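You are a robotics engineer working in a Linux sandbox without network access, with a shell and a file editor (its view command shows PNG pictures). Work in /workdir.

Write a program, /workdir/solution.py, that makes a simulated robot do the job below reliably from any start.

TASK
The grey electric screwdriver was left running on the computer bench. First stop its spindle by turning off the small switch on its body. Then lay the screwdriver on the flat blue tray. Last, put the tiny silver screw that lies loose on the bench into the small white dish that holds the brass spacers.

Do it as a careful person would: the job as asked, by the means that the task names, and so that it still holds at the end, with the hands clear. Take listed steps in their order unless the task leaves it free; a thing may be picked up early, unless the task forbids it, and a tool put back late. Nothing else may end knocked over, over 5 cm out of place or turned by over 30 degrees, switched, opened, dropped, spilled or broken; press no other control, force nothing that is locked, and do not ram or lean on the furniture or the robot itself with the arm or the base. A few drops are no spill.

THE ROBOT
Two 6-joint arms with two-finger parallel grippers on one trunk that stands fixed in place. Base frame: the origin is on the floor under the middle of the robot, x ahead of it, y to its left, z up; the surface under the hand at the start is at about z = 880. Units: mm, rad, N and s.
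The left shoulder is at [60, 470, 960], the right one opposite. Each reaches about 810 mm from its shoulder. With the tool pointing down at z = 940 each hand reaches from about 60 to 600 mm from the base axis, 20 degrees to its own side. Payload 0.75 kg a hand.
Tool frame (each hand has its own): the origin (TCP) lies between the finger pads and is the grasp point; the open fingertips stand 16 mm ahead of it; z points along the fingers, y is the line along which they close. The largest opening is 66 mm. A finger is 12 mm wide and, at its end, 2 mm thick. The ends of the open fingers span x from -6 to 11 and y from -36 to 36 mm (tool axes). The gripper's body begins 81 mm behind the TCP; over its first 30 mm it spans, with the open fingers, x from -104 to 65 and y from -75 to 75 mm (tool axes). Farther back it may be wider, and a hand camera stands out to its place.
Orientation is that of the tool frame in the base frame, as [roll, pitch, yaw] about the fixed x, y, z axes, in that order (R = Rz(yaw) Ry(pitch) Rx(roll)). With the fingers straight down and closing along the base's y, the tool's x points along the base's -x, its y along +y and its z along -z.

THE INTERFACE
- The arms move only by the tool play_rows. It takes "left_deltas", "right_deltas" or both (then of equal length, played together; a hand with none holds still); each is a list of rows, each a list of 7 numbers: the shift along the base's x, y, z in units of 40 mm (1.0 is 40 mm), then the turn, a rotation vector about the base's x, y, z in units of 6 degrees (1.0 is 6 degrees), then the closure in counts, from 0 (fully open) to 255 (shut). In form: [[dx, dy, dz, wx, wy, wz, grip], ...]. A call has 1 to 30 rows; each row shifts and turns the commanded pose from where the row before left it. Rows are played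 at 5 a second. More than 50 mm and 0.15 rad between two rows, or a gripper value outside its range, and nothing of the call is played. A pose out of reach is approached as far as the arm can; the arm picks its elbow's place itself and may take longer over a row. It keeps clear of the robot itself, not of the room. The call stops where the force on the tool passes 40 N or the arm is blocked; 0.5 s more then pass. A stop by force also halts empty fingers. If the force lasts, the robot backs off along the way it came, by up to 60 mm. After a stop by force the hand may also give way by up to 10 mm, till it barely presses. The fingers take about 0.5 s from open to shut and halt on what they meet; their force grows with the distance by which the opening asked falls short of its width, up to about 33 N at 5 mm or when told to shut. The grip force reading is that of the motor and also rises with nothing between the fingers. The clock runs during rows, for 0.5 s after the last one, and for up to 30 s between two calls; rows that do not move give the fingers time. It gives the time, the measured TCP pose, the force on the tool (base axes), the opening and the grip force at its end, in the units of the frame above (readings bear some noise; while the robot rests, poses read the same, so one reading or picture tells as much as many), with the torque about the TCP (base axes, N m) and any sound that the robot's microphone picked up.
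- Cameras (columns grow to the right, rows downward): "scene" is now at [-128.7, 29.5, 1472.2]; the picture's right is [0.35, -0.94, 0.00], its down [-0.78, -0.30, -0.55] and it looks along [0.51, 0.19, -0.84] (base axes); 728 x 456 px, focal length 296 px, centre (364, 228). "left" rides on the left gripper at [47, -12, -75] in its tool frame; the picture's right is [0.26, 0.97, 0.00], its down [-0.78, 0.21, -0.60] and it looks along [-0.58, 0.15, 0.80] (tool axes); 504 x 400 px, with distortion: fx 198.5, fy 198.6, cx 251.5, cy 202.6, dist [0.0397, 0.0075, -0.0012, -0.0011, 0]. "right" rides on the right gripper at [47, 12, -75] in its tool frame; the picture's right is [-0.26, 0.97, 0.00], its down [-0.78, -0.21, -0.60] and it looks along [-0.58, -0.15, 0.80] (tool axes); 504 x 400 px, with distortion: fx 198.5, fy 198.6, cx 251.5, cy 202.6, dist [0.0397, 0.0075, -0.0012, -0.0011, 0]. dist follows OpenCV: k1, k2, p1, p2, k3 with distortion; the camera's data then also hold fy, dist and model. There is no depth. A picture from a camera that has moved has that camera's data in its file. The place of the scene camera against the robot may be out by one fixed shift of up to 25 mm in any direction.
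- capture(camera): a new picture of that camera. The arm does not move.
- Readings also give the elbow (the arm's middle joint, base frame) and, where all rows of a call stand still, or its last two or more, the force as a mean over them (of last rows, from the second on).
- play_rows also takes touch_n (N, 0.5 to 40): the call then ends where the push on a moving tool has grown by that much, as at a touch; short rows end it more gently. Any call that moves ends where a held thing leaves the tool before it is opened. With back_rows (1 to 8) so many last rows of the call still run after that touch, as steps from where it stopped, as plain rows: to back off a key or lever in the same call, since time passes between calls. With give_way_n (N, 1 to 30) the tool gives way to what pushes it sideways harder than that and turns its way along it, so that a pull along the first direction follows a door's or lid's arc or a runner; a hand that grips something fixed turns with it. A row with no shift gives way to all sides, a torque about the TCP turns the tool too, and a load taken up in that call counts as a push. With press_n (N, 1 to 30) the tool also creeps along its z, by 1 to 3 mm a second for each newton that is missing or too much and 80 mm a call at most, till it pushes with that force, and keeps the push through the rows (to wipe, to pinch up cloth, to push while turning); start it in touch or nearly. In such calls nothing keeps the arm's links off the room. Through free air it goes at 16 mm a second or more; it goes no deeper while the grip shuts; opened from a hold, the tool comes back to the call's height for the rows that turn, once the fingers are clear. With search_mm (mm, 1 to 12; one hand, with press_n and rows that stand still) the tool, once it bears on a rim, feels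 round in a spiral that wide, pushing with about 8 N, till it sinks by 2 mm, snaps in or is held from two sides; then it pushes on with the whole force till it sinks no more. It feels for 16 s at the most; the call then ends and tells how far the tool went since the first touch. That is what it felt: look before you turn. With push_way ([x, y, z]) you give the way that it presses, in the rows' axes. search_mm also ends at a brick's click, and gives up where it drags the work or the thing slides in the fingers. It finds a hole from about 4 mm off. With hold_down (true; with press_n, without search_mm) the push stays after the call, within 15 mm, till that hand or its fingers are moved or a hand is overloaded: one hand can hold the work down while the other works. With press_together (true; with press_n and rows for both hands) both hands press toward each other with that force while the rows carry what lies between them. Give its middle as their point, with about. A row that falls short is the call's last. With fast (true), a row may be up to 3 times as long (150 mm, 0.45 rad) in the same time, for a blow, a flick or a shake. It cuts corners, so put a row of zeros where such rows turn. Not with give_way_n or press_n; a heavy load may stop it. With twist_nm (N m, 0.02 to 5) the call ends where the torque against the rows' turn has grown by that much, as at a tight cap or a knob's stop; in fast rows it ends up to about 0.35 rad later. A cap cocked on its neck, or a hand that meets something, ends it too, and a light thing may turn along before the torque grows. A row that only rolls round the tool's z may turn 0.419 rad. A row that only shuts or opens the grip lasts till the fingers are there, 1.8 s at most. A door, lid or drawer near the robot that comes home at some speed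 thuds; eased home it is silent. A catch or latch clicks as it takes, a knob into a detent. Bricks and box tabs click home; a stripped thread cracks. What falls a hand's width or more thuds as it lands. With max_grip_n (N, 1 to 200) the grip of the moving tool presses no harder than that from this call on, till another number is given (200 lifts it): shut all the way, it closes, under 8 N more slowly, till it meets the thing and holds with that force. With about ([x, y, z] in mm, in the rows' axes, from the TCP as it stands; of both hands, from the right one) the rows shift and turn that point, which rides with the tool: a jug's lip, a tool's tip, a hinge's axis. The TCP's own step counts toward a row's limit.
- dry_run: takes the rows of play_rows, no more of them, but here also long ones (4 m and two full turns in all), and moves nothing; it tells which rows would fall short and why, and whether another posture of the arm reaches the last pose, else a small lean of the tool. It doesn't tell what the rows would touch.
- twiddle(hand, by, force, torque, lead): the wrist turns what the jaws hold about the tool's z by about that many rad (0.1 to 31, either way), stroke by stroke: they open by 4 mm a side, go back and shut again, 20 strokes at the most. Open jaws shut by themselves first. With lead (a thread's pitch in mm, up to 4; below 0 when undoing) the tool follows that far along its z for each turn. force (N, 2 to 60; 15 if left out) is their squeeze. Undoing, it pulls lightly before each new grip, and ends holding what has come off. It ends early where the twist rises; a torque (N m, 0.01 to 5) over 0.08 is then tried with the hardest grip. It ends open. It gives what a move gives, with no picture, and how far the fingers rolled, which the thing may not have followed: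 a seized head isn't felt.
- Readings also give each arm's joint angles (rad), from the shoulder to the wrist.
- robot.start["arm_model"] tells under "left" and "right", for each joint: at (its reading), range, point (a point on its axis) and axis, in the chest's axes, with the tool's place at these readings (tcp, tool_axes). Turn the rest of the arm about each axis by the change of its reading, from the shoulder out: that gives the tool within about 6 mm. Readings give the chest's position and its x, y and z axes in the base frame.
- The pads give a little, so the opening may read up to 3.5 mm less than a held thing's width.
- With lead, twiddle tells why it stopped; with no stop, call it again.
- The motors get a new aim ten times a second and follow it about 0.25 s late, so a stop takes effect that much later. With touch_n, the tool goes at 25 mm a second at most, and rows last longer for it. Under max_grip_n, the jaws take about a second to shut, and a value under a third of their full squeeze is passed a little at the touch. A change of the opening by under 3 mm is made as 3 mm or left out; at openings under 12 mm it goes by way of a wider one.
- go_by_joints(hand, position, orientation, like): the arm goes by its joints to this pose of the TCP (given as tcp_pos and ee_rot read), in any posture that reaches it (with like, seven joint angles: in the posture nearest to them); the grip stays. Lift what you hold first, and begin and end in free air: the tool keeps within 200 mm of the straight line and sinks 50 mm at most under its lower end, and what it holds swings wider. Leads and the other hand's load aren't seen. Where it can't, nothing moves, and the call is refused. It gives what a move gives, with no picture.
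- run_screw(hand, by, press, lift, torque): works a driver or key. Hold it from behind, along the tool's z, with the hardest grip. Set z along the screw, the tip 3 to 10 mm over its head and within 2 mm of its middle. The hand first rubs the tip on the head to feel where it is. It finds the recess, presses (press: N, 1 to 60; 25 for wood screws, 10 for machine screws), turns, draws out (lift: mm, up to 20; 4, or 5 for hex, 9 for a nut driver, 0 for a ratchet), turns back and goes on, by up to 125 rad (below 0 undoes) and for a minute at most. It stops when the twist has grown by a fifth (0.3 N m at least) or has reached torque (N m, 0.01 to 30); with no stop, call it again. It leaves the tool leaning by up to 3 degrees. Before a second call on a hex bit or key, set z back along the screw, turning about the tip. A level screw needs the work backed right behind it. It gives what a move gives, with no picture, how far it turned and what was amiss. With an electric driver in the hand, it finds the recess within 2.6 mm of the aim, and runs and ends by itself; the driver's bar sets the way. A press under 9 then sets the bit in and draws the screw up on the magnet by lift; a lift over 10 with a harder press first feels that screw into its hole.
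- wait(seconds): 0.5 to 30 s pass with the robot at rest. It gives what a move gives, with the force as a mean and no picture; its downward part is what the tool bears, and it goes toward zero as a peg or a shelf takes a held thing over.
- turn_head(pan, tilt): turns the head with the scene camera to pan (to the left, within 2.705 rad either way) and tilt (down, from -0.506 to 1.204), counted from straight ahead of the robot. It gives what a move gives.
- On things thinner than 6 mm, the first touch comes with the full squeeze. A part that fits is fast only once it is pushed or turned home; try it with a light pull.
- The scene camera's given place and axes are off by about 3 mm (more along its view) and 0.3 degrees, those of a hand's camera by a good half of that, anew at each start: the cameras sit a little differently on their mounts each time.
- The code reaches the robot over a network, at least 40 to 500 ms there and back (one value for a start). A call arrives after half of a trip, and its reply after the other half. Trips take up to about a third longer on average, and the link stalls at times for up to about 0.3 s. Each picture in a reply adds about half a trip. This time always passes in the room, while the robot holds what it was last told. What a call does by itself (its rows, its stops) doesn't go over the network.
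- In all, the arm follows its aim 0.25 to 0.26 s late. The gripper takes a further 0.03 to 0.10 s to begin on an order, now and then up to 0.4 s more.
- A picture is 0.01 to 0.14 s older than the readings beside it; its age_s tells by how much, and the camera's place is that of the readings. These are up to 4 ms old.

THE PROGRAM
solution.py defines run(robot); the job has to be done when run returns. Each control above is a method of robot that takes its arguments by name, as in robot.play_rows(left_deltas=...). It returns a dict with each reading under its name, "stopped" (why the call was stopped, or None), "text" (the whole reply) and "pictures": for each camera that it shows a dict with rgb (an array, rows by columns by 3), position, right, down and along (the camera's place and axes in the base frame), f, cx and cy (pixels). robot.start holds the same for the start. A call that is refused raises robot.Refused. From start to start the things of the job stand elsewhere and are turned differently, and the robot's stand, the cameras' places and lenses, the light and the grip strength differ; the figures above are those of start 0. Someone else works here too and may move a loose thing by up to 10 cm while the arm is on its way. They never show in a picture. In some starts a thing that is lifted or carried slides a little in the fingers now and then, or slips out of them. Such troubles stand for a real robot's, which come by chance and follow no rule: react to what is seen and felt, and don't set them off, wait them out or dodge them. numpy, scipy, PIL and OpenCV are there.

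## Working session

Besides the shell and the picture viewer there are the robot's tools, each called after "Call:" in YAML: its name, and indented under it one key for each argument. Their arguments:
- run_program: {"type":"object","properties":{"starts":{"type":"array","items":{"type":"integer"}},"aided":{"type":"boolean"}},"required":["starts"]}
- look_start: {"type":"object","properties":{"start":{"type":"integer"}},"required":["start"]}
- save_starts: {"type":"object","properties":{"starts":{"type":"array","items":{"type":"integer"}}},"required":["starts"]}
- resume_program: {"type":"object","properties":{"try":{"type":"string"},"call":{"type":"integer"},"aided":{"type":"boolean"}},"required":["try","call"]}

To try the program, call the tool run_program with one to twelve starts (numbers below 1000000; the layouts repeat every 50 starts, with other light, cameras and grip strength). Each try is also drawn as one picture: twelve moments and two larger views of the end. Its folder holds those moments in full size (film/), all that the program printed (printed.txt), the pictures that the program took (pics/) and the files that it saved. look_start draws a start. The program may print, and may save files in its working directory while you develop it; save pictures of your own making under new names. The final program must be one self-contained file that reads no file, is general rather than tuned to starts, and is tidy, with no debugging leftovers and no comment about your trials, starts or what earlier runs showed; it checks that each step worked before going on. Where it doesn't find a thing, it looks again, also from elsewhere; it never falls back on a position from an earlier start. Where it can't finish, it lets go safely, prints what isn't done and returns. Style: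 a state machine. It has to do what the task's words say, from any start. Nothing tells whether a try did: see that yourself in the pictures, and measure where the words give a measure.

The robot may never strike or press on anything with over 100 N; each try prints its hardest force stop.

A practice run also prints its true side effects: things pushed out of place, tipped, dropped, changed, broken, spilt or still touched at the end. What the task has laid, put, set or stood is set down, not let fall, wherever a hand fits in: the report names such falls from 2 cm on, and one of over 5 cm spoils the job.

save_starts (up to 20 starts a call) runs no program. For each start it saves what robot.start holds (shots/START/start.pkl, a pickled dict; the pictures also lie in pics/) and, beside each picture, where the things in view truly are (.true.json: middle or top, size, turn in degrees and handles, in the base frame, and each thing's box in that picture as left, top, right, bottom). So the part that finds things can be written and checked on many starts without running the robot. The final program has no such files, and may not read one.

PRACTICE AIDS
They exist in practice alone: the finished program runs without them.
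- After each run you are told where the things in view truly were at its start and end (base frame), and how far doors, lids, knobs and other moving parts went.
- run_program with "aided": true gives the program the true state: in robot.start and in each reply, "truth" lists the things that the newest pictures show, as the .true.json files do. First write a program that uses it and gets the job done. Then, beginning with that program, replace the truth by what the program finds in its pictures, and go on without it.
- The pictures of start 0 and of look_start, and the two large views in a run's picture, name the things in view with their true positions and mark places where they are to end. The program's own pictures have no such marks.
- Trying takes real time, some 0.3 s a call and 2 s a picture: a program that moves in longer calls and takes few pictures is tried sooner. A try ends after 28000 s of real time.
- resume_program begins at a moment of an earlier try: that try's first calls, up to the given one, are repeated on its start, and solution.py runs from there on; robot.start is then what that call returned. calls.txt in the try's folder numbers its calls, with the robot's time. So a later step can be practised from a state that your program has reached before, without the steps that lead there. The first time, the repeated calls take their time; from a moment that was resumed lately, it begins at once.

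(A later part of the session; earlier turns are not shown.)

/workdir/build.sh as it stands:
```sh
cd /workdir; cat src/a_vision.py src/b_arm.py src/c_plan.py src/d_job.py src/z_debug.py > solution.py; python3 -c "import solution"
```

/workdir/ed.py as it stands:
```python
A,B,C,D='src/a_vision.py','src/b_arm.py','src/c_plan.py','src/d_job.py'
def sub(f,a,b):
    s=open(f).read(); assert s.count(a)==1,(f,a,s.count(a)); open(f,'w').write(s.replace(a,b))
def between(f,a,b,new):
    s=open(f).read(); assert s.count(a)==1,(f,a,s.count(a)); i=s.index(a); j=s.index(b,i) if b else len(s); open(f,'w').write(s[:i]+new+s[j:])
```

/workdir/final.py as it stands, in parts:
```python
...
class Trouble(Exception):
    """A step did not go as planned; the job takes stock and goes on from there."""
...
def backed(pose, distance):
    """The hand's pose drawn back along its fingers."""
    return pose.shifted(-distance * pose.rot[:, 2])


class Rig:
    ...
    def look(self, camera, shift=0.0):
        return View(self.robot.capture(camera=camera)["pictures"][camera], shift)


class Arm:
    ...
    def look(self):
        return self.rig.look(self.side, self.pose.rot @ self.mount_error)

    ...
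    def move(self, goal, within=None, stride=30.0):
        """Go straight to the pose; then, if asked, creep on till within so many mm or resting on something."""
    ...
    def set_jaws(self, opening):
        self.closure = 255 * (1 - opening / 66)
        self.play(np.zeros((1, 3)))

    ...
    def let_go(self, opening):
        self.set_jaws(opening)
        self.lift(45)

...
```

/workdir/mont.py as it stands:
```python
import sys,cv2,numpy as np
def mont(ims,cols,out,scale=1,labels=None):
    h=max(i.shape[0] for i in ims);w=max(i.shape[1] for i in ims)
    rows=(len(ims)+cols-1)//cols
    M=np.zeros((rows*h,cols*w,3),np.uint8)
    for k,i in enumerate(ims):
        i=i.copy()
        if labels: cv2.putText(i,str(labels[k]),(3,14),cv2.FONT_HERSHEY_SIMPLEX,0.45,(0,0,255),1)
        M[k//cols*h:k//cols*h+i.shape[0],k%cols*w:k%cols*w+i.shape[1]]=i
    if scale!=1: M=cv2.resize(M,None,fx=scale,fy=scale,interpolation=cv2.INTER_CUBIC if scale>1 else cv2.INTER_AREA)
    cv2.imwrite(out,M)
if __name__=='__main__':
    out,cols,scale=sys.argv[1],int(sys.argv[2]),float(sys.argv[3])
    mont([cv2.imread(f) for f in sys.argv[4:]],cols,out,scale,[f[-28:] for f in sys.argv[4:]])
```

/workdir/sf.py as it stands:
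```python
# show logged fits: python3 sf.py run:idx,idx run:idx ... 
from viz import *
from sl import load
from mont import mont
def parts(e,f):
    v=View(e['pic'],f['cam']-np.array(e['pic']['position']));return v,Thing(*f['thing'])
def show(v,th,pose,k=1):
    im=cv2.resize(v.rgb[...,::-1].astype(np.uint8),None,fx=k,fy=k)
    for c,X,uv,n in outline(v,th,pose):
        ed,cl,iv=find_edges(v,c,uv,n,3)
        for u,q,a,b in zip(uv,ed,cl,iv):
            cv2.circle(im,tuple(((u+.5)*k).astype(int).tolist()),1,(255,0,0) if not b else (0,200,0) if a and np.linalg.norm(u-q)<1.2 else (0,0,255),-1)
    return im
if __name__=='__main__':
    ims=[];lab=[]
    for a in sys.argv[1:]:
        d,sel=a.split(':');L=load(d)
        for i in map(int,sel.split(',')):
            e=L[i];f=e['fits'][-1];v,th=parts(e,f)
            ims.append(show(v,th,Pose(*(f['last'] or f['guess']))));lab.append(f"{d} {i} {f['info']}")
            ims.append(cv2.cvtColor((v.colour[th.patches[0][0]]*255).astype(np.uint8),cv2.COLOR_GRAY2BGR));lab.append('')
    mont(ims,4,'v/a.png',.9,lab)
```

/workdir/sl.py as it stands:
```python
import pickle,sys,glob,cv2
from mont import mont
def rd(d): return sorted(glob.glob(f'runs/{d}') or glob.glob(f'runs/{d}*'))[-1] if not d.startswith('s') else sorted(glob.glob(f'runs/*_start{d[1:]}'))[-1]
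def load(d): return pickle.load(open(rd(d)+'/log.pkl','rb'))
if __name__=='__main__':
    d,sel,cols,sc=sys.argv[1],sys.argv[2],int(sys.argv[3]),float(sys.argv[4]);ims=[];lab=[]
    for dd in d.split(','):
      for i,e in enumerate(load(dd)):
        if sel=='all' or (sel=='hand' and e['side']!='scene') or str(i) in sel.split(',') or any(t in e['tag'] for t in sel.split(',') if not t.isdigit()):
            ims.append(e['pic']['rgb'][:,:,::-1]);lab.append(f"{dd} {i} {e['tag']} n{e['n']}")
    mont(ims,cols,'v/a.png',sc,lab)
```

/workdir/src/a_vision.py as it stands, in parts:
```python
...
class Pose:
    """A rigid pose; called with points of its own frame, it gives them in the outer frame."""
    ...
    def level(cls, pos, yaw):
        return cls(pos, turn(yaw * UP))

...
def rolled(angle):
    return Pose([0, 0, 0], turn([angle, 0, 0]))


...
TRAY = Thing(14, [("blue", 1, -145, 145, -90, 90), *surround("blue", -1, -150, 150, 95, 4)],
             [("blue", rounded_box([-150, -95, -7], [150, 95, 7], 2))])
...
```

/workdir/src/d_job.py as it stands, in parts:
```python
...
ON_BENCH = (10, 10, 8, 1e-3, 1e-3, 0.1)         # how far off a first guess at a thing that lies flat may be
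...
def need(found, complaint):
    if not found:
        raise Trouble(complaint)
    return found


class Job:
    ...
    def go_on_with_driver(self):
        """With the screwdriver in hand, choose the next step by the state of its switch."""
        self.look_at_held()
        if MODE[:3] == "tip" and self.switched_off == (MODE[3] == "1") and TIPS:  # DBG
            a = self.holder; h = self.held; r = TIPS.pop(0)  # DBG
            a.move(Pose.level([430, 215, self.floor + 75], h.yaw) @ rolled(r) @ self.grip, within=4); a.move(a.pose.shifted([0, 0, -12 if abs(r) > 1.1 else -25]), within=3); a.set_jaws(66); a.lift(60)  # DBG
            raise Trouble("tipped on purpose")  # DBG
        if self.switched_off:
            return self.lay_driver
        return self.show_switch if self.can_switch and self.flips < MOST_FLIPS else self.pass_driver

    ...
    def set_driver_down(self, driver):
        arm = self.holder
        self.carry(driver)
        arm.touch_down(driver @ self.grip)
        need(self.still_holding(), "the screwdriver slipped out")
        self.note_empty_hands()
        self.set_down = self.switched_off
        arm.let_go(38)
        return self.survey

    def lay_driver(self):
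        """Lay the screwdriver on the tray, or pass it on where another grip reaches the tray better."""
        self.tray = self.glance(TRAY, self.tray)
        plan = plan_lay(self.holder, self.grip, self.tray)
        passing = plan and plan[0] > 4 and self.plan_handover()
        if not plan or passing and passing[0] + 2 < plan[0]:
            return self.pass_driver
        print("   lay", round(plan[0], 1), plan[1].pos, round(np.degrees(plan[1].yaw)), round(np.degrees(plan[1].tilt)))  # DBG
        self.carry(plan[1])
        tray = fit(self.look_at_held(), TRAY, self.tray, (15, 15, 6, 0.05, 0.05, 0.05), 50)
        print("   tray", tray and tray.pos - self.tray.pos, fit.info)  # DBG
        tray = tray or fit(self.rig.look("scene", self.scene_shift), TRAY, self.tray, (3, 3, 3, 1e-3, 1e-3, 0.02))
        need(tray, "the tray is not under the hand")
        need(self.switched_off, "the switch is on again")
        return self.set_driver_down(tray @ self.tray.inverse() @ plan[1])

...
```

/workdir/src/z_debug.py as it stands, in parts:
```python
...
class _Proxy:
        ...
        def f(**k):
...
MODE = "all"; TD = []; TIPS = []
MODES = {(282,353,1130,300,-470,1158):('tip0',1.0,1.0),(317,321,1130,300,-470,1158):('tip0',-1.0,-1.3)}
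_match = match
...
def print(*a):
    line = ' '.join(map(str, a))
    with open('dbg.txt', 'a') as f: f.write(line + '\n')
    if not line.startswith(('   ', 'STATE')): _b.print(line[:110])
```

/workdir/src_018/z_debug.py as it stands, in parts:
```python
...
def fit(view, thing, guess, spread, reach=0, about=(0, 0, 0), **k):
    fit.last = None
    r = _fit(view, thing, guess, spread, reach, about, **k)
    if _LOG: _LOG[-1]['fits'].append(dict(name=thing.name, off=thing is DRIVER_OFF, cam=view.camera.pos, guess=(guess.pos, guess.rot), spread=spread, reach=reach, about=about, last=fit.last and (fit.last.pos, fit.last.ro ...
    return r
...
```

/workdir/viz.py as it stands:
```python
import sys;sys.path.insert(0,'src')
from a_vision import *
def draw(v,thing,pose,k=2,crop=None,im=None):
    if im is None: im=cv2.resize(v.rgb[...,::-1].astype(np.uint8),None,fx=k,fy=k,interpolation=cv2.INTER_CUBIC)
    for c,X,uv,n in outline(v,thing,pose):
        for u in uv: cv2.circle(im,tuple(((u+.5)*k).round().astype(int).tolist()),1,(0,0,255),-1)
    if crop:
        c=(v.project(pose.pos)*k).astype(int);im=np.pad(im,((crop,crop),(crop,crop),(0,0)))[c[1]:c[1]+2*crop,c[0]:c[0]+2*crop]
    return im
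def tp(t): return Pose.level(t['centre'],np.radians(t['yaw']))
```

```bash
cd /workdir && for s in 0 2; do echo == $s; grep -v "air\|unmoved\|down\|see \|there" runs/024_start$s/dbg.txt | cut -c1-170 | sed '/seek_screw/q'; done; for s in 62 55; do echo == $s; grep "   fit\|grip\|held\|Trouble\|steel" runs/024_start$s/dbg.txt | cut -c1-120; done
```

```text
== 0
MODE ('tip0', 1.0, 1.0)
STATE survey 0.0
STATE take_driver 3.5
   pick left 0.0 (-0.0, array([ 0.3, -0. ])) 0.0
   identify 0.0 0.99+1.00 0.87+0.00 0.89+0.12 0.79+0.30 0.88+0.09 0.87+0.00 0.99+1.00 0.87+0.00 0.89+0.11 0.78+0.15 0.88+0.09 0.87+0.00
   fit [-0.6  2.5  2. ] 3 0.96
   fit [0.1 0.7 1.4] 3 0.9
   grip 25.3 [-19.8   0.2   7.4] [  5.8 -15.1   0. ] 876
STATE go_on_with_driver 29.6
   held [-0.9 -0.1  2.9] [0.  0.2 0.1] 0.86 lean 0.38
Trouble: tipped on purpose
STATE recover 39.5
STATE survey 41.2
STATE take_driver 48.1
   pick left 0.0 (-0.0, array([ 0.3, -0. ])) 0.0
   identify 0.0 0.96+0.93 0.85+0.00 0.89+0.47 0.77+0.40 0.87+0.07 0.86+0.00 0.96+0.93 0.85+0.00 0.88+0.47 0.77+0.40 0.87+0.07 0.86+0.00
   fit [-1.1  2.1  2.2] 3 0.95
   fit [0.1 0.9 0.7] 3 0.94
   grip 25.3 [-19.9  -0.1   8. ] [  6.2 -13.    0. ] 876
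STATE go_on_with_driver 71.2
   held [-0.8 -0.1  1.6] [ 0.1 -0.2 -0. ] 0.84 lean 0.40
Trouble: tipped on purpose
STATE recover 79.9
STATE survey 81.6
STATE take_driver 88.5
   pick left 0.0 (-0.0, array([ 0.3, -0. ])) 0.0
   identify 0.0 0.99+1.00 0.85+0.00 0.89+0.53 0.75+0.43 0.85+0.08 0.84+0.00 0.99+1.00 0.84+0.00 0.89+0.52 0.76+0.43 0.86+0.08 0.85+0.00
   fit None None 0.0
Trouble: the screwdriver has moved
STATE recover 100.4
STATE survey 102.4
STATE take_driver 108.4
   pick left 0.7 (-0.0, array([ 0.1, -0. ])) 0.0
   identify 0.0 0.97+1.00 0.88+0.00 0.88+0.25 0.80+0.22 0.88+0.00 0.89+0.33 0.97+1.00 0.88+0.00 0.88+0.25 0.80+0.22 0.88+0.00 0.89+0.33
   fit [-0.2  2.4  2.3] 2 0.94
   fit [-0.3  1.2  0.2] 1 0.9
   grip 25.3 [-19.6  -0.4   7.5] [  6.9 -13.1   0. ] 878
STATE go_on_with_driver 130.2
   held [-1.  -0.9  0.8] [-0.  -1.   0.2] 0.77 lean 0.41
STATE show_switch 130.2
   show 0.9 [420. 180. 933.] 60
   held [-0.3  1.   0. ] [0.  0.8 0.2] 0.96 lean 0.40
STATE flip_switch 143.9
   heard click call 140
   sweep -0,1/1 0,1/4 5,2/2 7,2/1 7,-0/1 7,-2/2 8,-2/5 8,-3/8 15,-2/6 25.3
   held [-0.3  0.   0.5] [-0.   0.3  0.1] 0.98 lean -0.37
STATE go_on_with_driver 169.2
   held [ 0.3  0.1 -0.2] [-0.  -0.2  0. ] 0.98 lean -0.39
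STATE lay_driver 169.2
   lay 2.1 [376.   -6.2 897. ] 23 17
   held [-0.5 -0.5  1.2] [-0.   0.1 -0.1] 0.88 lean -0.55
   tray None 0.54
Trouble: the tray is not under the hand
STATE recover 182.5
STATE go_on_with_driver 184.2
   held [ 0.1 -0.1 -0. ] [-0. -0. -0.] 0.88 lean -0.55
STATE lay_driver 184.2
   lay 1.9 [377.2  -5.8 897. ] 23 17
   held [-0.1  0.3 -0.4] [-0.   0.1  0. ] 0.89 lean -0.55
   tray [-2.3 -9.5  4.1] 0.76
STATE survey 202.9
STATE seek_screw 209.4
== 2
MODE ('tip0', -1.0, -1.3)
STATE survey 0.0
STATE take_driver 3.7
   pick left 0.0 (-0.0, array([ 0.3, -0. ])) 0.0
   identify 0.0 0.98+1.00 0.89+0.08 0.87+0.00 0.79+0.08 0.87+0.00 0.90+0.14 0.98+1.00 0.89+0.09 0.87+0.00 0.79+0.08 0.87+0.00 0.90+0.14
   fit None None 0.0
Trouble: the screwdriver has moved
STATE recover 16.5
STATE survey 18.4
STATE take_driver 24.3
   pick left 0.7 (-0.0, array([ 0.1, -0. ])) 0.0
   identify 0.0 1.00+1.00 0.90+0.01 0.87+0.00 0.76+0.30 0.87+0.00 0.90+0.52 1.00+1.00 0.90+0.01 0.87+0.00 0.76+0.30 0.87+0.00 0.90+0.53
   fit [-1.2  0.3  0.4] 1 0.92
   fit [0.1 0.  0.9] 0 0.79
   grip 25.4 [-21.2   0.7   7.5] [13.9 11.6  0. ] 877
STATE go_on_with_driver 45.4
   held [-0.3  1.3  2.4] [0.6 0.7 0.1] 0.57 lean 0.55
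Trouble: tipped on purpose
STATE recover 64.3
STATE survey 66.0
STATE take_driver 72.3
   pick left 0.0 (-0.0, array([ 0.3, -0. ])) 0.0
   identify 0.0 0.97+1.00 0.88+0.30 0.87+0.00 0.79+0.20 0.87+0.00 0.89+0.06 0.97+1.00 0.88+0.30 0.87+0.00 0.79+0.20 0.87+0.00 0.89+0.07
   fit [0.4 0.2 1.5] 1 0.9
   fit [-0.2  0.5  0.2] 1 0.83
   grip 25.4 [-19.2   0.8   6.2] [13.7  9.4  0. ] 877
STATE go_on_with_driver 94.2
   held [0.5 1.5 2.3] [-0.   0.4 -0.3] 0.71 lean 0.49
Trouble: tipped on purpose
STATE recover 105.8
STATE survey 107.5
STATE take_driver 112.5
   pick left 0.0 (-0.0, array([ 0.3, -0. ])) 0.0
   identify 1.5707963267948966 0.79+0.32 0.88+0.97 0.85+0.00 0.77+0.21 0.85+0.00 0.94+0.48 0.80+0.31 0.89+0.96 0.85+0.00 0.78+0.22 0.85+0.00 0.95+0.48
   fit [-0.2  0.2  1. ] 1 0.92
   fit [ 0.2 -0.1  1. ] 1 0.9
   grip 25.6 [-17.3  -1.2  18.9] [14.4 12.6  0. ] 877
STATE go_on_with_driver 140.3
   held [ 2.2 -0.2  2.5] [0.  0.5 0.2] 0.76 lean 0.20
STATE show_switch 140.3
   show 0.8 [420.  148.  972.3] 65
   held [-1.4 -0.8  1.5] [-0.   0.6  0.2] 0.88 lean 0.17
STATE flip_switch 152.8
   heard click call 157
   sweep -1,-1/6 2,-2/7 6,-0/8 10,0/9 10,0/10 11,0/9 11,0/12 15,3/10 21,3/9 25.6
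   held [ 0.7 -0.   0.1] [-0.   0.3  0.1] 0.87 lean -0.12
STATE go_on_with_driver 179.7
   held [-0.1  0.1 -0.1] [-0.  -0.2 -0.1] 0.88 lean -0.10
STATE lay_driver 179.7
   lay 4.5 [289.4 -76.9 897. ] -173 17
   held [-0.6  0.5  1. ] [0.  0.1 0.4] 0.79 lean -0.17
   tray [-3.4 -4.4 -4.2] 0.85
STATE survey 219.1
STATE seek_screw 227.7
== 62
   fit None None 0.41
Trouble: the screwdriver has moved
   fit [-1.4  1.   0.7] 3 0.94
   fit [-1.4  0.5  1. ] 3 0.78
   grip 25.5 [-20.6   0.5  12.6] [-10.1   0.7   0. ] 878
   held [0.9 0.8 1.6] [0.  1.7 1.4] 0.92 lean 0.51
   fit [-4.   0.9  0.3] 0 0.98
   fit [-0.8  0.7  1.6] 2 0.98
   grip 25.5 [-20.2  -0.3   7.8] [-5.7 -6.9  0. ] 880
   held [ 0.3 -1.2  0.1] [-0.  -0.8  0.6] 0.91 lean 0.34
   held [-0.8  1.2 -0.1] [-0.   0.6  0.1] 0.81 lean 0.51
   held [ 0.2 -0.   0.8] [-0.   0.4 -0.1] 0.85 lean -0.33
   held [-0.3 -0.1 -0.4] [-0.1 -0.2  0. ] 0.81 lean -0.36
   held [0.3 0.6 1.2] [ 0.   0.3 -0.3] 0.89 lean -0.36
   steel 83.5
== 55
   fit None None 0.0
Trouble: the screwdriver has moved
   fit [-5.1 -0.2 -3. ] 4 0.87
   fit [-1.6 -2.6  1.7] 4 0.81
   grip 25.6 [-19.4  -0.2   7.9] [23.3 15.   0. ] 873
   held [-1.2 -0.4  4. ] [-0.  2. -0.] 0.76 lean 0.57
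   held [ 0.1  0.9 -1. ] [-0.   0.1 -0.2] 0.8 lean 0.53
   held [-0.3 -0.6 -0.5] [-0.  -0.9  0.2] 0.84 lean -0.44
   held [ 0.1  0.3 -0.2] [-0.  -0.4  0. ] 0.85 lean -0.44
   fit [ 2.6 -0.6 -0.7] 2 0.93
   fit [ 1.  -0.4  0.7] 2 0.94
   grip 25.4 [-20.    1.3   7.5] [15.6 12.6  0. ] 879
   held [-0.2  0.8  1.5] [ 0.1 -0.  -0.1] 0.84 lean -0.76
   held [ 0.9  0.4 -0.2] [0.1 0.2 0.1] 0.89 lean -0.72
   steel 131.0
```

```bash
cd /workdir && grep -n "take_driver" runs/024_start2/moves.txt | tail -16 | cut -c1-150; echo; grep -n "take_driver" runs/024_start62/moves.txt | sed -n 8,34p | cut -c1-150; python3 - <<'E'
from sl import load
for d in ('024_start0','024_start62'):
    print([(i,e['tag'].split('/')[0],e['side'][0],[f['info'] for f in e['fits']][-2:]) for i,e in enumerate(load(d)) if (d[-2:]=='62' and i<5) or 'lay' in e['tag']])
E
```

```text
87:110 move/take_driver l cmd [-4.7 -1.  -5.7] rows 1 pos [472.7 198.2 948.3] F [ 8 -4  6] open 65.4
88:111 move/take_driver l cmd [-0.2 -0.3  5.1] rows 1 pos [471.4 198.2 947.7] F [-10   6  -4] open 65.4
89:112 move/take_driver l cmd [ 1.1 -0.3  5.7] rows 1 pos [472.7 197.1 954.3] F [-15   8  -5] open 65.4
90:114 set_jaws/take_driver l cmd [0. 0. 0.] rows 1 pos [472.8 196.9 954.6] F [-2  1  0] open 40.4
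91:115 move/take_driver l cmd [ -1.4  -5.9 -27.3] rows 1 pos [472.6 190.5 936.9] F [4 0 6] open 40.4
92:116 move/take_driver l cmd [-1.2  0.5 -9.6] rows 1 pos [471.6 191.  925.3] F [3 0 5] open 40.4
93:117 move/take_driver l cmd [-0.2 -0.   2. ] rows 1 pos [470.6 190.7 924.3] F [-8  6  0] open 40.4
94:118 move/take_driver l cmd [0.8 0.3 3. ] rows 1 pos [469.3 191.1 924.3] F [-15   8  -4] open 40.4
95:119 move/take_driver l cmd [ 2.1 -0.1  3. ] rows 1 pos [470.9 190.2 928.8] F [-17   9  -2] open 40.4
96:121 set_jaws/take_driver l cmd [0. 0. 0.] rows 1 pos [471.2 190.  929.2] F [-16   8  -3] open 40.4
97:122 move/take_driver l cmd [ -0.3  -3.8 -18.5] rows 2 pos [473.8 186.4 915.7] F [ 3 -1  5] open 40.4
98:123 move/take_driver l cmd [-2.9 -0.2 -5. ] rows 1 pos [471.5 185.9 909.9] F [ 4 -1  7] open 40.4
99:124 move/take_driver l cmd [ -1.   -3.1 -12.8] rows 2 pos [472.4 185.3 909. ] F [-6  6 17] open 38.8
100:125 ease_off/take_driver l cmd [0.  0.  1.5] rows 1 pos [472.3 185.3 909. ] F [-11   8  15] open 38.8
101:126 ease_off/take_driver l cmd [0.  0.  1.5] rows 1 pos [472.  185.3 909. ] F [-11   9  11] open 39.2
102:127 set_jaws/take_driver l cmd [0. 0. 0.] rows 1 pos [471.2 184.6 905.5] F [-6  7 10] open 25.6

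14:23 move/take_driver r cmd [  8.   26.8 -40. ] rows 2 pos [497.4 -44.9 950.5] F [-14 -13  -2] open 66.1
15:25 set_jaws/take_driver r cmd [0. 0. 0.] rows 1 pos [499.  -43.5 950.6] F [-3 -2  2] open 39.9
16:26 move/take_driver r cmd [  1.5  16.3 -22.7] rows 1 pos [498.9 -29.2 927.4] F [-15 -14   0] open 39.9
17:27 move/take_driver r cmd [1.6 2.  0.5] rows 1 pos [502.  -25.7 928.7] F [-16 -15  -2] open 39.9
18:28 move/take_driver r cmd [-1.5 -1.5 -0.8] rows 1 pos [501.9 -25.4 928.3] F [6 6 5] open 39.9
19:29 move/take_driver r cmd [-1.4 -1.8 -0.4] rows 1 pos [500.  -26.8 923.2] F [9 9 5] open 39.9
20:30 move/take_driver r cmd [ 0.5 -0.4  4.7] rows 1 pos [499.3 -27.4 922.5] F [-4 -5 -3] open 39.9
21:31 move/take_driver r cmd [1.2 0.2 5.4] rows 1 pos [498.6 -27.7 924.5] F [-9 -8 -6] open 39.9
22:32 move/take_driver r cmd [1.9 0.5 3.4] rows 1 pos [500.5 -26.4 930.3] F [-11  -9  -5] open 39.9
23:33 move/take_driver r cmd [-0.  -0.8 -2.4] rows 1 pos [501.2 -26.6 931.4] F [-1  0  0] open 39.9
24:34 move/take_driver r cmd [-0.7 -0.6 -3.5] rows 1 pos [501.7 -26.1 930.5] F [8 8 4] open 39.9
25:35 move/take_driver r cmd [-1.2 -1.1 -2.6] rows 1 pos [500.5 -27.5 925.7] F [9 8 2] open 39.9
26:36 move/take_driver r cmd [-0.   0.3  2.2] rows 1 pos [500.4 -27.5 925.7] F [ 1  1 -1] open 39.9
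27:38 set_jaws/take_driver r cmd [0. 0. 0.] rows 1 pos [500.5 -27.6 925.8] F [ 0  1 -2] open 39.9
28:39 move/take_driver r cmd [  3.4  10.6 -11.3] rows 2 pos [503.8 -20.6 924.8] F [-6 -5  3] open 39.9
29:40 move/take_driver r cmd [  0.1   3.6 -10.3] rows 1 pos [504.3 -17.1 915. ] F [-7 -7  2] open 39.9
30:41 move/take_driver r cmd [  3.3   7.6 -11.7] rows 2 pos [507.1 -10.4 901.1] F [-16 -15  -1] open 39.9
31:42 move/take_driver r cmd [0.5 0.9 2.2] rows 1 pos [508.2  -8.9 903.1] F [-17 -14  -1] open 39.9
32:43 set_jaws/take_driver r cmd [0. 0. 0.] rows 1 pos [508.5  -7.3 905.3] F [-14 -13   1] open 25.5
61:75 set_jaws/take_driver r cmd [0. 0. 0.] rows 1 pos [ 283.2 -415.4 1147.1] F [ 2  1 -6] open 66.1
62:76 move/take_driver r cmd [ -58.   238.9 -110.5] rows 14 pos [ 223.5 -180.8 1039.4] F [ -6 -12  -6] open 66.1
63:77 move/take_driver r cmd [ 51.7   4.3 -32.8] rows 3 pos [ 271.5 -175.2 1007.5] F [ -8 -12  -4] open 66.1
64:80 move/take_driver r cmd [ 13.  -23.4 -51.8] rows 2 pos [ 286.3 -195.6  958.8] F [2 4 5] open 66.1
65:81 move/take_driver r cmd [-1.8 -3.  -3.1] rows 1 pos [ 284.8 -198.6  952.3] F [4 7 4] open 66.1
66:83 set_jaws/take_driver r cmd [0. 0. 0.] rows 1 pos [ 284.8 -198.9  952.1] F [0 1 1] open 39.9
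67:84 move/take_driver r cmd [ -5.1  -4.9 -23.2] rows 1 pos [ 281.1 -204.6  932.5] F [3 3 5] open 39.9
68:85 move/take_driver r cmd [-1.4  0.8 -3.6] rows 1 pos [ 280.1 -203.5  929.6] F [2 1 6] open 39.9
[(28, 'glance', 's', [0.96, 0.96]), (29, 'look_at_held', 'l', [0.88, 0.54]), (30, 'lay_driver', 's', [0.56]), (32, 'glance', 's', [0.88, 0.87]), (33, 'look_at_held', 'l', [0.89, 0.76])]
[(0, 'survey', 's', [0.84, 0.9]), (1, 'take_driver', 'l', [0.82, 0.81]), (2, 'take_driver', 's', [0.79]), (3, 'take_driver', 'l', [0.41]), (4, 'survey', 's', [0.91, 0.93]), (22, 'glance', 's', [0.82, 0.82]), (23, 'look_at_held', 'r', [0.89, 0.68])]
```

```bash
cd /workdir && python3 sf.py 024_start62:3 024_start0:29,33,30
```

```text
(no output)
```

View /workdir/v/a.png

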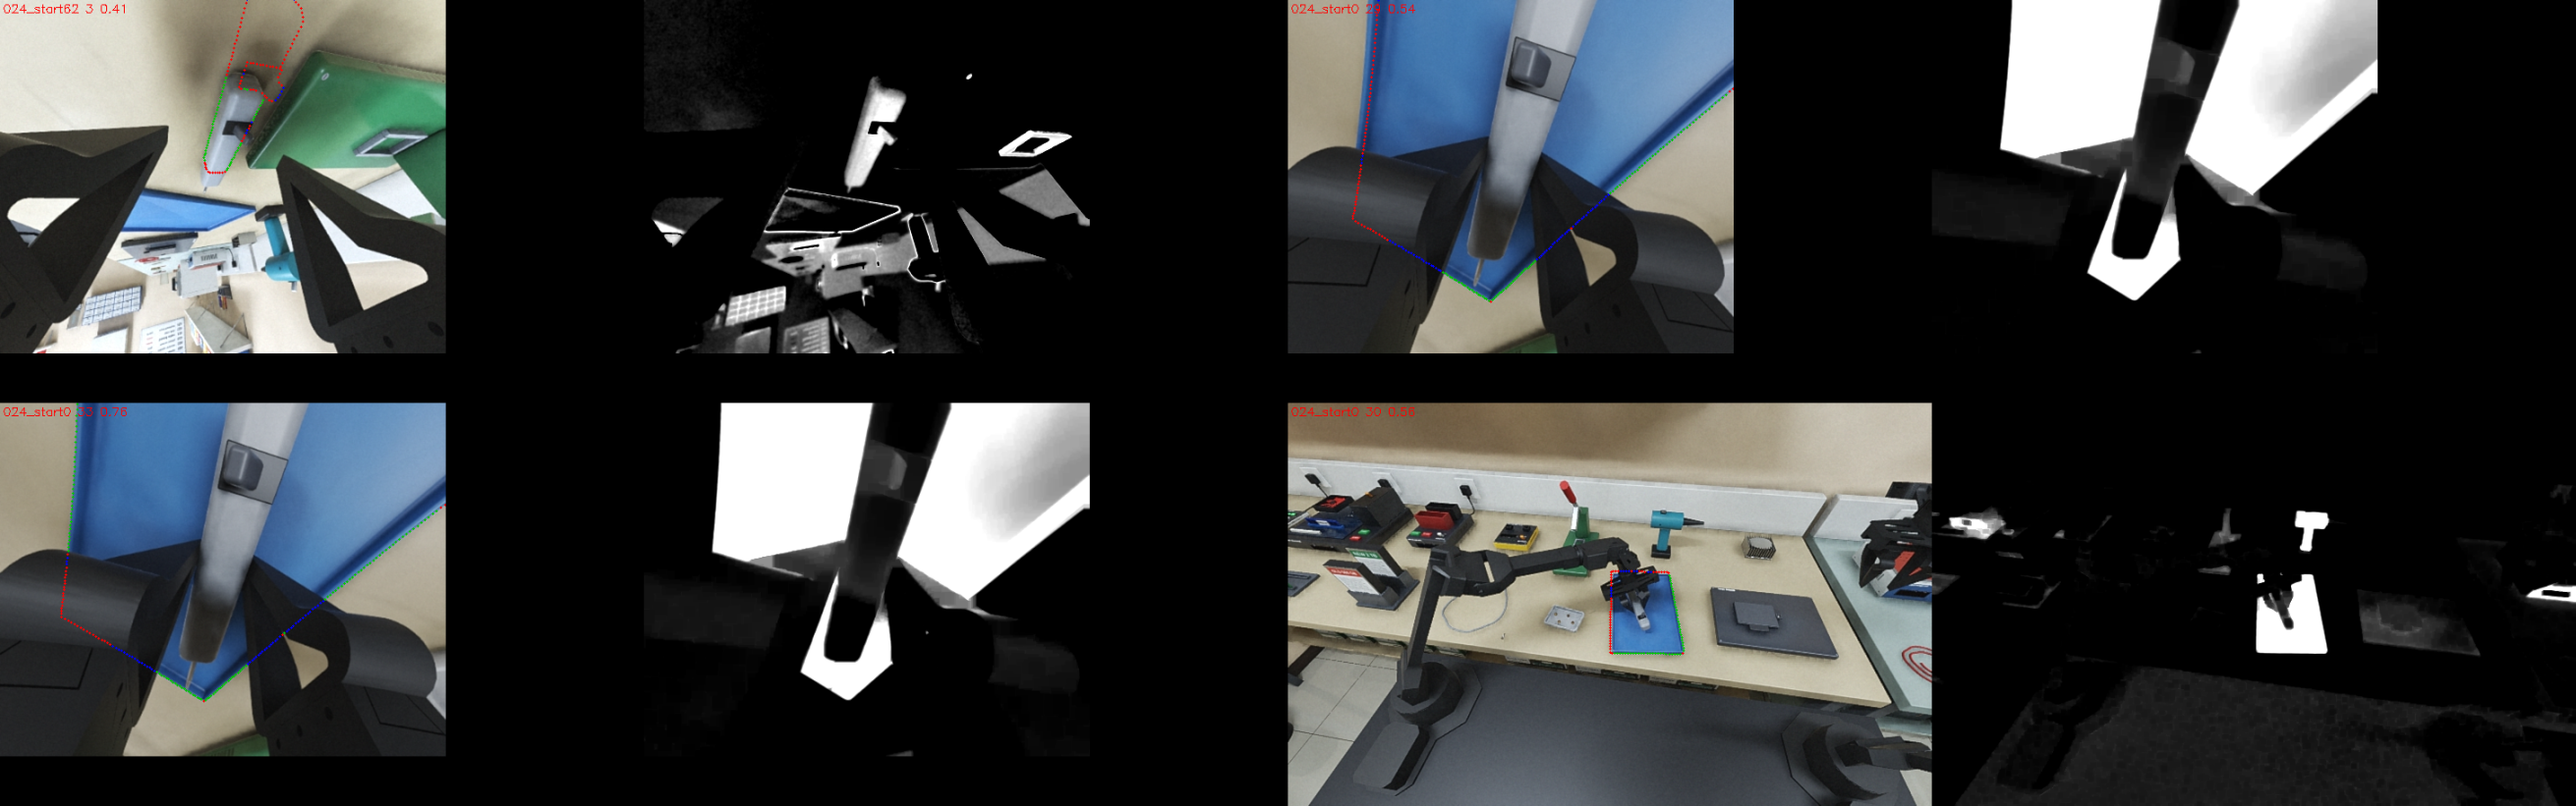

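```bash
cd /workdir && python3 - <<'E'
from ed import *
between(D,'        tray = tray or fit(','        need(self.switched_off, "the switch is on again")','''        if not tray:
            need(fit(self.rig.look("scene", self.scene_shift), TRAY, self.tray, ON_BENCH, least=0.5),
                 "the tray is not under the hand")
            tray = self.tray
''')
sub(D,'''        arm.let_go(38)
        return self.survey''','''        arm.set_jaws(38)
        arm.move(backed(arm.pose, 50), stride=15)
        return self.survey''')
Z='src/z_debug.py'
sub(Z,"('tip0',1.0,1.0)","('tip0',-1.3,-1.3)")
sub(Z,"('tip0',-1.0,-1.3)","('tip0',-1.0,-1.3,-1.3)")
E
sh build.sh
```

```text
(no output)
```

Call:
run_program:
  starts: [0,2]

```text
start 0: the program ran to its end; ended at 256 s after 239 calls; force stops 0; side effects: none; picture: runs/025_start0/film.png
truly, at the start (base frame, mm): electric screwdriver middle [394.0, 202.0, 893.0], turned -91.0 degrees; repair tray middle [390.0, -27.0, 887.0], turned 8.0 degrees; hex screw middle [237.0, 354.0, 884.0], turned 92.0 degrees; parts dish middle [320.0, 200.0, 887.0], turned 80.0 degrees; brass board spacer middle [331.0, 229.0, 887.0], turned 156.0 degrees; patch cable middle [330.0, 480.0, 883.0]; brass board spacer middle [307.0, 213.0, 887.0], turned 133.0 degrees; laptop service hatch middle [390.0, -342.0, 912.0], turned to -0.0 degrees (shut 0.0, open 110.0); laptop base middle [398.0, -380.0, 895.0], turned -90.0 degrees; brass board spacer middle [332.0, 191.0, 887.0], turned 110.0 degrees; brass board spacer middle [309.0, 173.0, 887.0], turned 87.0 degrees; network plug middle [477.0, 420.0, 886.0], turned -90.0 degrees; cable lug middle [550.0, 370.0, 887.0], turned 90.0 degrees; network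 plug middle [477.0, 540.0, 886.0], turned -90.0 degrees; crimping press lever middle [621.0, 230.0, 1087.0], turned to -0.0 degrees (shut 0.0, open 50.0); audio lead middle [318.0, -764.0, 883.0]
truly, at the end (base frame, mm): electric screwdriver switch middle [427.0, -6.0, 916.0], turned to -28.0 degrees (shut -28.0, open 28.0); electric screwdriver middle [364.0, 0.0, 897.0], turned 172.0 degrees; repair tray middle [391.0, -21.0, 887.0], turned 8.0 degrees; hex screw middle [307.0, 190.0, 888.0], turned 45.0 degrees; parts dish middle [318.0, 201.0, 887.0], turned 80.0 degrees; patch cable middle [330.0, 480.0, 883.0]; laptop service hatch middle [390.0, -342.0, 912.0], turned to -0.0 degrees (shut 0.0, open 110.0); laptop base middle [398.0, -380.0, 895.0], turned -90.0 degrees; network plug middle [477.0, 420.0, 886.0], turned -90.0 degrees; brass board spacer middle [330.0, 230.0, 887.0], turned 156.0 degrees; brass board spacer middle [305.0, 214.0, 887.0], turned 133.0 degrees; network plug middle [477.0, 540.0, 886.0], turned -90.0 degrees; brass board spacer middle [330.0, 192.0, 887.0], turned 110.0 degrees; brass board spacer middle [307.0, 173.0, 887.0], turned 87.0 degrees; cable lug middle [550.0, 370.0, 887.0], turned 90.0 degrees; crimping press lever middle [621.0, 230.0, 1087.0], turned to -0.0 degrees (shut 0.0, open 50.0)
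truly, parts that move: laptop service hatch turns from 0 (shut) to 110 (open) degrees: -0 at the start, -0 to -0 on the way, -0 at the end; crimping press lever turns from 0 (shut) to 50 (open) degrees: -0 at the start, -0 to -0 on the way, -0 at the end; cable tester power switch turns from -28 (shut) to 28 (open) degrees: -28 at the start, -28 to -28 on the way, -28 at the end; electric screwdriver switch turns from -28 (shut) to 28 (open) degrees: 28 at the start, -28 to 28 on the way, -28 at the end
MODE ('tip0', -1.3, -1.3)
Trouble: tipped on purpose
Trouble: tipped on purpose
Done: the screwdriver is off and on the tray, the screw is in the dish.
calls 239 pics 40 clock 256.2

start 2: the program ran to its end; ended at 334 s after 320 calls; force stops 0; side effects: none; picture: runs/025_start2/film.png
truly, at the start (base frame, mm): electric screwdriver switch middle [432.0, 101.0, 912.0], turned to 28.0 degrees (shut -28.0, open 28.0); electric screwdriver middle [439.0, 163.0, 893.0], turned 86.0 degrees; repair tray middle [314.0, -121.0, 887.0], turned 7.0 degrees; hex screw middle [279.0, 326.0, 884.0], turned -70.0 degrees; parts dish middle [287.0, 96.0, 887.0], turned -39.0 degrees; patch cable middle [330.0, 430.0, 883.0]; laptop service hatch middle [390.0, -392.0, 912.0], turned to -0.0 degrees (shut 0.0, open 110.0); laptop base middle [398.0, -430.0, 895.0], turned -90.0 degrees; network plug middle [477.0, 370.0, 886.0], turned -90.0 degrees; brass board spacer middle [305.0, 101.0, 887.0], turned 14.0 degrees; cable lug middle [550.0, 320.0, 887.0], turned 90.0 degrees; network plug middle [477.0, 490.0, 886.0], turned -90.0 degrees; crimping press lever middle [621.0, 180.0, 1087.0], turned to -0.0 degrees (shut 0.0, open 50.0); brass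 board spacer middle [307.0, 71.0, 887.0], turned 37.0 degrees; cable tester power switch middle [634.0, 387.0, 923.0], turned to -28.0 degrees (shut -28.0, open 28.0); crimping press middle [618.0, 180.0, 945.0], turned -90.0 degrees
truly, at the end (base frame, mm): electric screwdriver switch middle [347.0, -98.0, 916.0], turned to -28.0 degrees (shut -28.0, open 28.0); electric screwdriver middle [285.0, -93.0, 897.0], turned 172.0 degrees; repair tray middle [314.0, -117.0, 887.0], turned 7.0 degrees; hex screw middle [289.0, 107.0, 887.0], turned -140.0 degrees; parts dish middle [289.0, 98.0, 887.0], turned -40.0 degrees; laptop service hatch middle [390.0, -392.0, 912.0], turned to -0.0 degrees (shut 0.0, open 110.0); laptop base middle [398.0, -430.0, 895.0], turned -90.0 degrees; patch cable middle [330.0, 430.0, 883.0]; network plug middle [477.0, 370.0, 886.0], turned -90.0 degrees; network plug middle [477.0, 490.0, 886.0], turned -90.0 degrees; hard disk middle [300.0, 730.0, 965.0], turned -90.0 degrees; hard disk middle [375.0, 730.0, 965.0], turned -90.0 degrees; cable lug middle [550.0, 320.0, 887.0], turned 90.0 degrees; brass board spacer middle [270.0, 120.0, 887.0], turned -33.0 degrees; disk rack middle [338.0, 730.0, 911.0], turned -90.0 degrees; crimping press lever middle [621.0, 180.0, 1087.0], turned to -0.0 degrees (shut 0.0, open 50.0)
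truly, parts that move: electric screwdriver switch turns from -28 (shut) to 28 (open) degrees: 28 at the start, -28 to 28 on the way, -28 at the end; laptop service hatch turns from 0 (shut) to 110 (open) degrees: -0 at the start, -0 to -0 on the way, -0 at the end; crimping press lever turns from 0 (shut) to 50 (open) degrees: -0 at the start, -0 to -0 on the way, -0 at the end; cable tester power switch turns from -28 (shut) to 28 (open) degrees: -28 at the start, -28 to -28 on the way, -28 at the end
MODE ('tip0', -1.0, -1.3, -1.3)
Trouble: tipped on purpose
Trouble: tipped on purpose
Trouble: tipped on purpose
Done: the screwdriver is off and on the tray, the screw is in the dish.
calls 320 pics 46 clock 333.4
```

```bash
cd /workdir && for s in 0 2; do echo == $s; grep -v "unmoved\|down\|see \|there\|STATE recover\|STATE survey\|STATE take_d\|STATE go_on" runs/025_start$s/dbg.txt | cut -c1-170 | sed '/seek_screw/q'; done
```

```text
== 0
MODE ('tip0', -1.3, -1.3)
   pick left 0.0 (-0.0, array([ 0.3, -0. ])) 0.0
   identify 0.0 0.99+1.00 0.87+0.00 0.90+0.15 0.79+0.30 0.90+0.11 0.87+0.00 0.99+1.00 0.87+0.00 0.90+0.14 0.79+0.30 0.90+0.11 0.87+0.00
   fit [0.  3.  1.8] 3 0.93
   fit [0.3 0.7 0.9] 3 0.92
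   grip 25.5 [-20.    0.2   7.3] [  5.8 -15.    0. ] 876
   held [-0.7 -0.3  2.1] [ 0.  -0.1  0.2] 0.88 lean 0.41
Trouble: tipped on purpose
   pick left 0.0 (-0.0, array([ 0.3, -0. ])) 0.0
   identify 0.0 0.97+1.00 0.84+0.00 0.87+0.48 0.76+0.41 0.85+0.08 0.84+0.00 0.97+1.00 0.84+0.00 0.87+0.48 0.76+0.41 0.85+0.09 0.84+0.00
   fit [-0.3  2.2  1.9] 3 0.98
   fit [-0.1  1.   0.6] 3 0.92
   grip 25.3 [-20.3  -0.3   7.2] [  6.9 -14.1   0. ] 875
   held [-0.6 -0.6  1.8] [-0.   0.6  0.2] 0.85 lean 0.39
Trouble: tipped on purpose
   pick left 0.0 (-0.0, array([ 0.3, -0. ])) 0.0
   identify 0.0 0.95+1.00 0.85+0.00 0.85+0.42 0.79+0.41 0.86+0.04 0.86+0.00 0.95+1.00 0.85+0.00 0.85+0.42 0.79+0.41 0.86+0.04 0.86+0.00
   fit [-0.6  2.2  1.9] 3 0.95
   fit [0.1 0.9 0.5] 2 0.94
   grip 25.3 [-20.5  -0.1   6.5] [  7.  -14.6   0. ] 876
   held [-0.3 -0.   3. ] [0.  0.4 0.2] 0.86 lean 0.34
STATE show_switch 108.3
   show 0.9 [404. 180. 933.] 65
   held [-1.   0.5 -0.9] [0.  0.8 0.1] 0.92 lean 0.41
STATE flip_switch 125.4
   air 0.8 (array([ 6.7, -3.4, -5.6]), array([ 2.6, -1.2,  1.5]))
   air 0.85 (array([0.4, 1.9, 0.7]), array([ 0.2, -0.4,  0.7]))
   air 0.87 (array([-0.8, -0.7,  0.1]), array([-0.1,  0.5, -0.1]))
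   heard click call 128
   sweep -1,0/7 1,1/7 5,1/5 7,-0/7 7,-0/8 7,0/9 8,0/12 9,1/11 18,1/10 25.3
   held [-0.  -0.1  0.6] [-0.   0.2  0. ] 0.96 lean -0.48
   held [ 0.   0.1 -0.3] [-0.  -0.2 -0.1] 0.95 lean -0.50
STATE lay_driver 150.2
   lay 1.7 [364.8   0.9 897. ] 173 9
   held [ 1.  -0.4  0.6] [ 0.   0.5 -0.1] 0.89 lean -0.63
   tray [-5.4 -7.5  1.9] 0.96
STATE seek_screw 194.8
== 2
MODE ('tip0', -1.0, -1.3, -1.3)
   pick left 0.0 (-0.0, array([ 0.3, -0. ])) 0.0
   identify 0.0 1.00+1.00 0.89+0.09 0.87+0.00 0.80+0.08 0.87+0.00 0.90+0.09 1.00+1.00 0.89+0.09 0.87+0.00 0.79+0.08 0.87+0.00 0.90+0.09
   fit [-2.3  1.2  0.4] 2 0.94
   fit [ 0.5 -0.   0.8] 1 0.82
   grip 25.4 [-20.3  -0.3   7.8] [14.3  9.4  0. ] 877
   held [0.7 0.4 3.3] [-0.1  1.4  0.4] 0.78 lean 0.46
Trouble: tipped on purpose
   pick left 0.0 (-0.0, array([ 0.3, -0. ])) 0.0
   identify 0.0 0.95+1.00 0.89+0.33 0.87+0.00 0.79+0.23 0.87+0.00 0.88+0.09 0.95+1.00 0.89+0.33 0.87+0.00 0.79+0.23 0.87+0.00 0.88+0.09
   fit [0.3 0.4 0.8] 1 0.94
   fit [-0.   0.4  0.5] 1 0.88
   grip 25.4 [-20.    0.    6.5] [13.1  9.7  0. ] 877
   held [0.3 0.9 2.1] [ 0.1  0.5 -0.1] 0.74 lean 0.45
Trouble: tipped on purpose
   pick left 0.0 (-0.0, array([ 0.3, -0. ])) 0.0
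   identify 0.0 1.00+1.00 0.90+0.43 0.90+0.00 0.84+0.20 0.90+0.00 0.90+0.02 1.00+1.00 0.90+0.43 0.90+0.00 0.84+0.20 0.90+0.00 0.90+0.02
   fit [-0.   0.7  0.4] 1 0.94
   fit [0.1 0.1 0.5] 1 0.89
   grip 25.6 [-20.1  -0.3   7.4] [13.1  9.6  0. ] 877
   held [1.3 0.6 2.7] [-0.   0.9  0.3] 0.8 lean 0.46
Trouble: tipped on purpose
   pick left 0.0 (-0.0, array([ 0.3, -0. ])) 0.0
   identify 0.0 0.98+1.00 0.91+0.05 0.91+0.00 0.83+0.34 0.91+0.00 0.91+0.04 0.98+1.00 0.91+0.05 0.91+0.00 0.83+0.34 0.91+0.00 0.91+0.04
   fit [0.3 0.  0.9] 3 0.96
   fit [-0.1  0.5  1.7] 1 0.96
   grip 25.4 [-19.2  -0.1   5.9] [13.  10.6  0. ] 879
   held [-0.1  0.3  0.5] [ 0.  -0.9 -0.1] 0.91 lean 0.49
STATE show_switch 172.6
   show 0.3 [420. 180. 933.] 65
   held [ 0.1 -0.2 -0.5] [ 0.  -0.1 -0.1] 0.87 lean 0.45
STATE flip_switch 181.0
   air 0.84 (array([ -5.3, -22.7,   2.7]), array([2.2, 2.5, 2.7]))
   air 0.89 (array([0.3, 5.6, 3.5]), array([-0.1, -0.9,  1.3]))
   air 0.89 (array([-0.1, -0.8,  1.8]), array([-0.2, -0.5, -0. ]))
   heard click call 199
   sweep -1,0/6 2,0/7 6,0/8 8,1/8 8,1/10 8,1/10 8,1/12 8,1/12 9,2/11 18,2/8 25.6
   held [-0.   0.5 -0.2] [ 0.  -0.1  0.2] 0.84 lean -0.36
   held [ 0.1 -0.4 -0.1] [ 0.  -0.   0.1] 0.9 lean -0.37
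STATE lay_driver 215.8
   lay 4.0 [289.3 -88.8 897. ] 172 17
   held [-0.   0.4  1.3] [0.  0.5 0.3] 0.89 lean -0.61
   tray [-1.6 -2.4 -3.5] 0.87
STATE seek_screw 263.8
```

```bash
cd /workdir && python3 - <<'E'
from ed import *
between(D,'            a.move(Pose.level([430, 215','            raise Trouble("tipped','''            self.set_driver_down(Pose.level([420, 215, self.floor + 24], h.yaw) @ rolled(r))  # DBG
''')
Z='src/z_debug.py'
sub(Z,"('tip0',-1.3,-1.3)","('tip0',0.98,0.98)")
sub(Z,"('tip0',-1.0,-1.3,-1.3)","('tip0',0.98,0.98,0.4)")
E
sh build.sh
```

```text
(no output)
```

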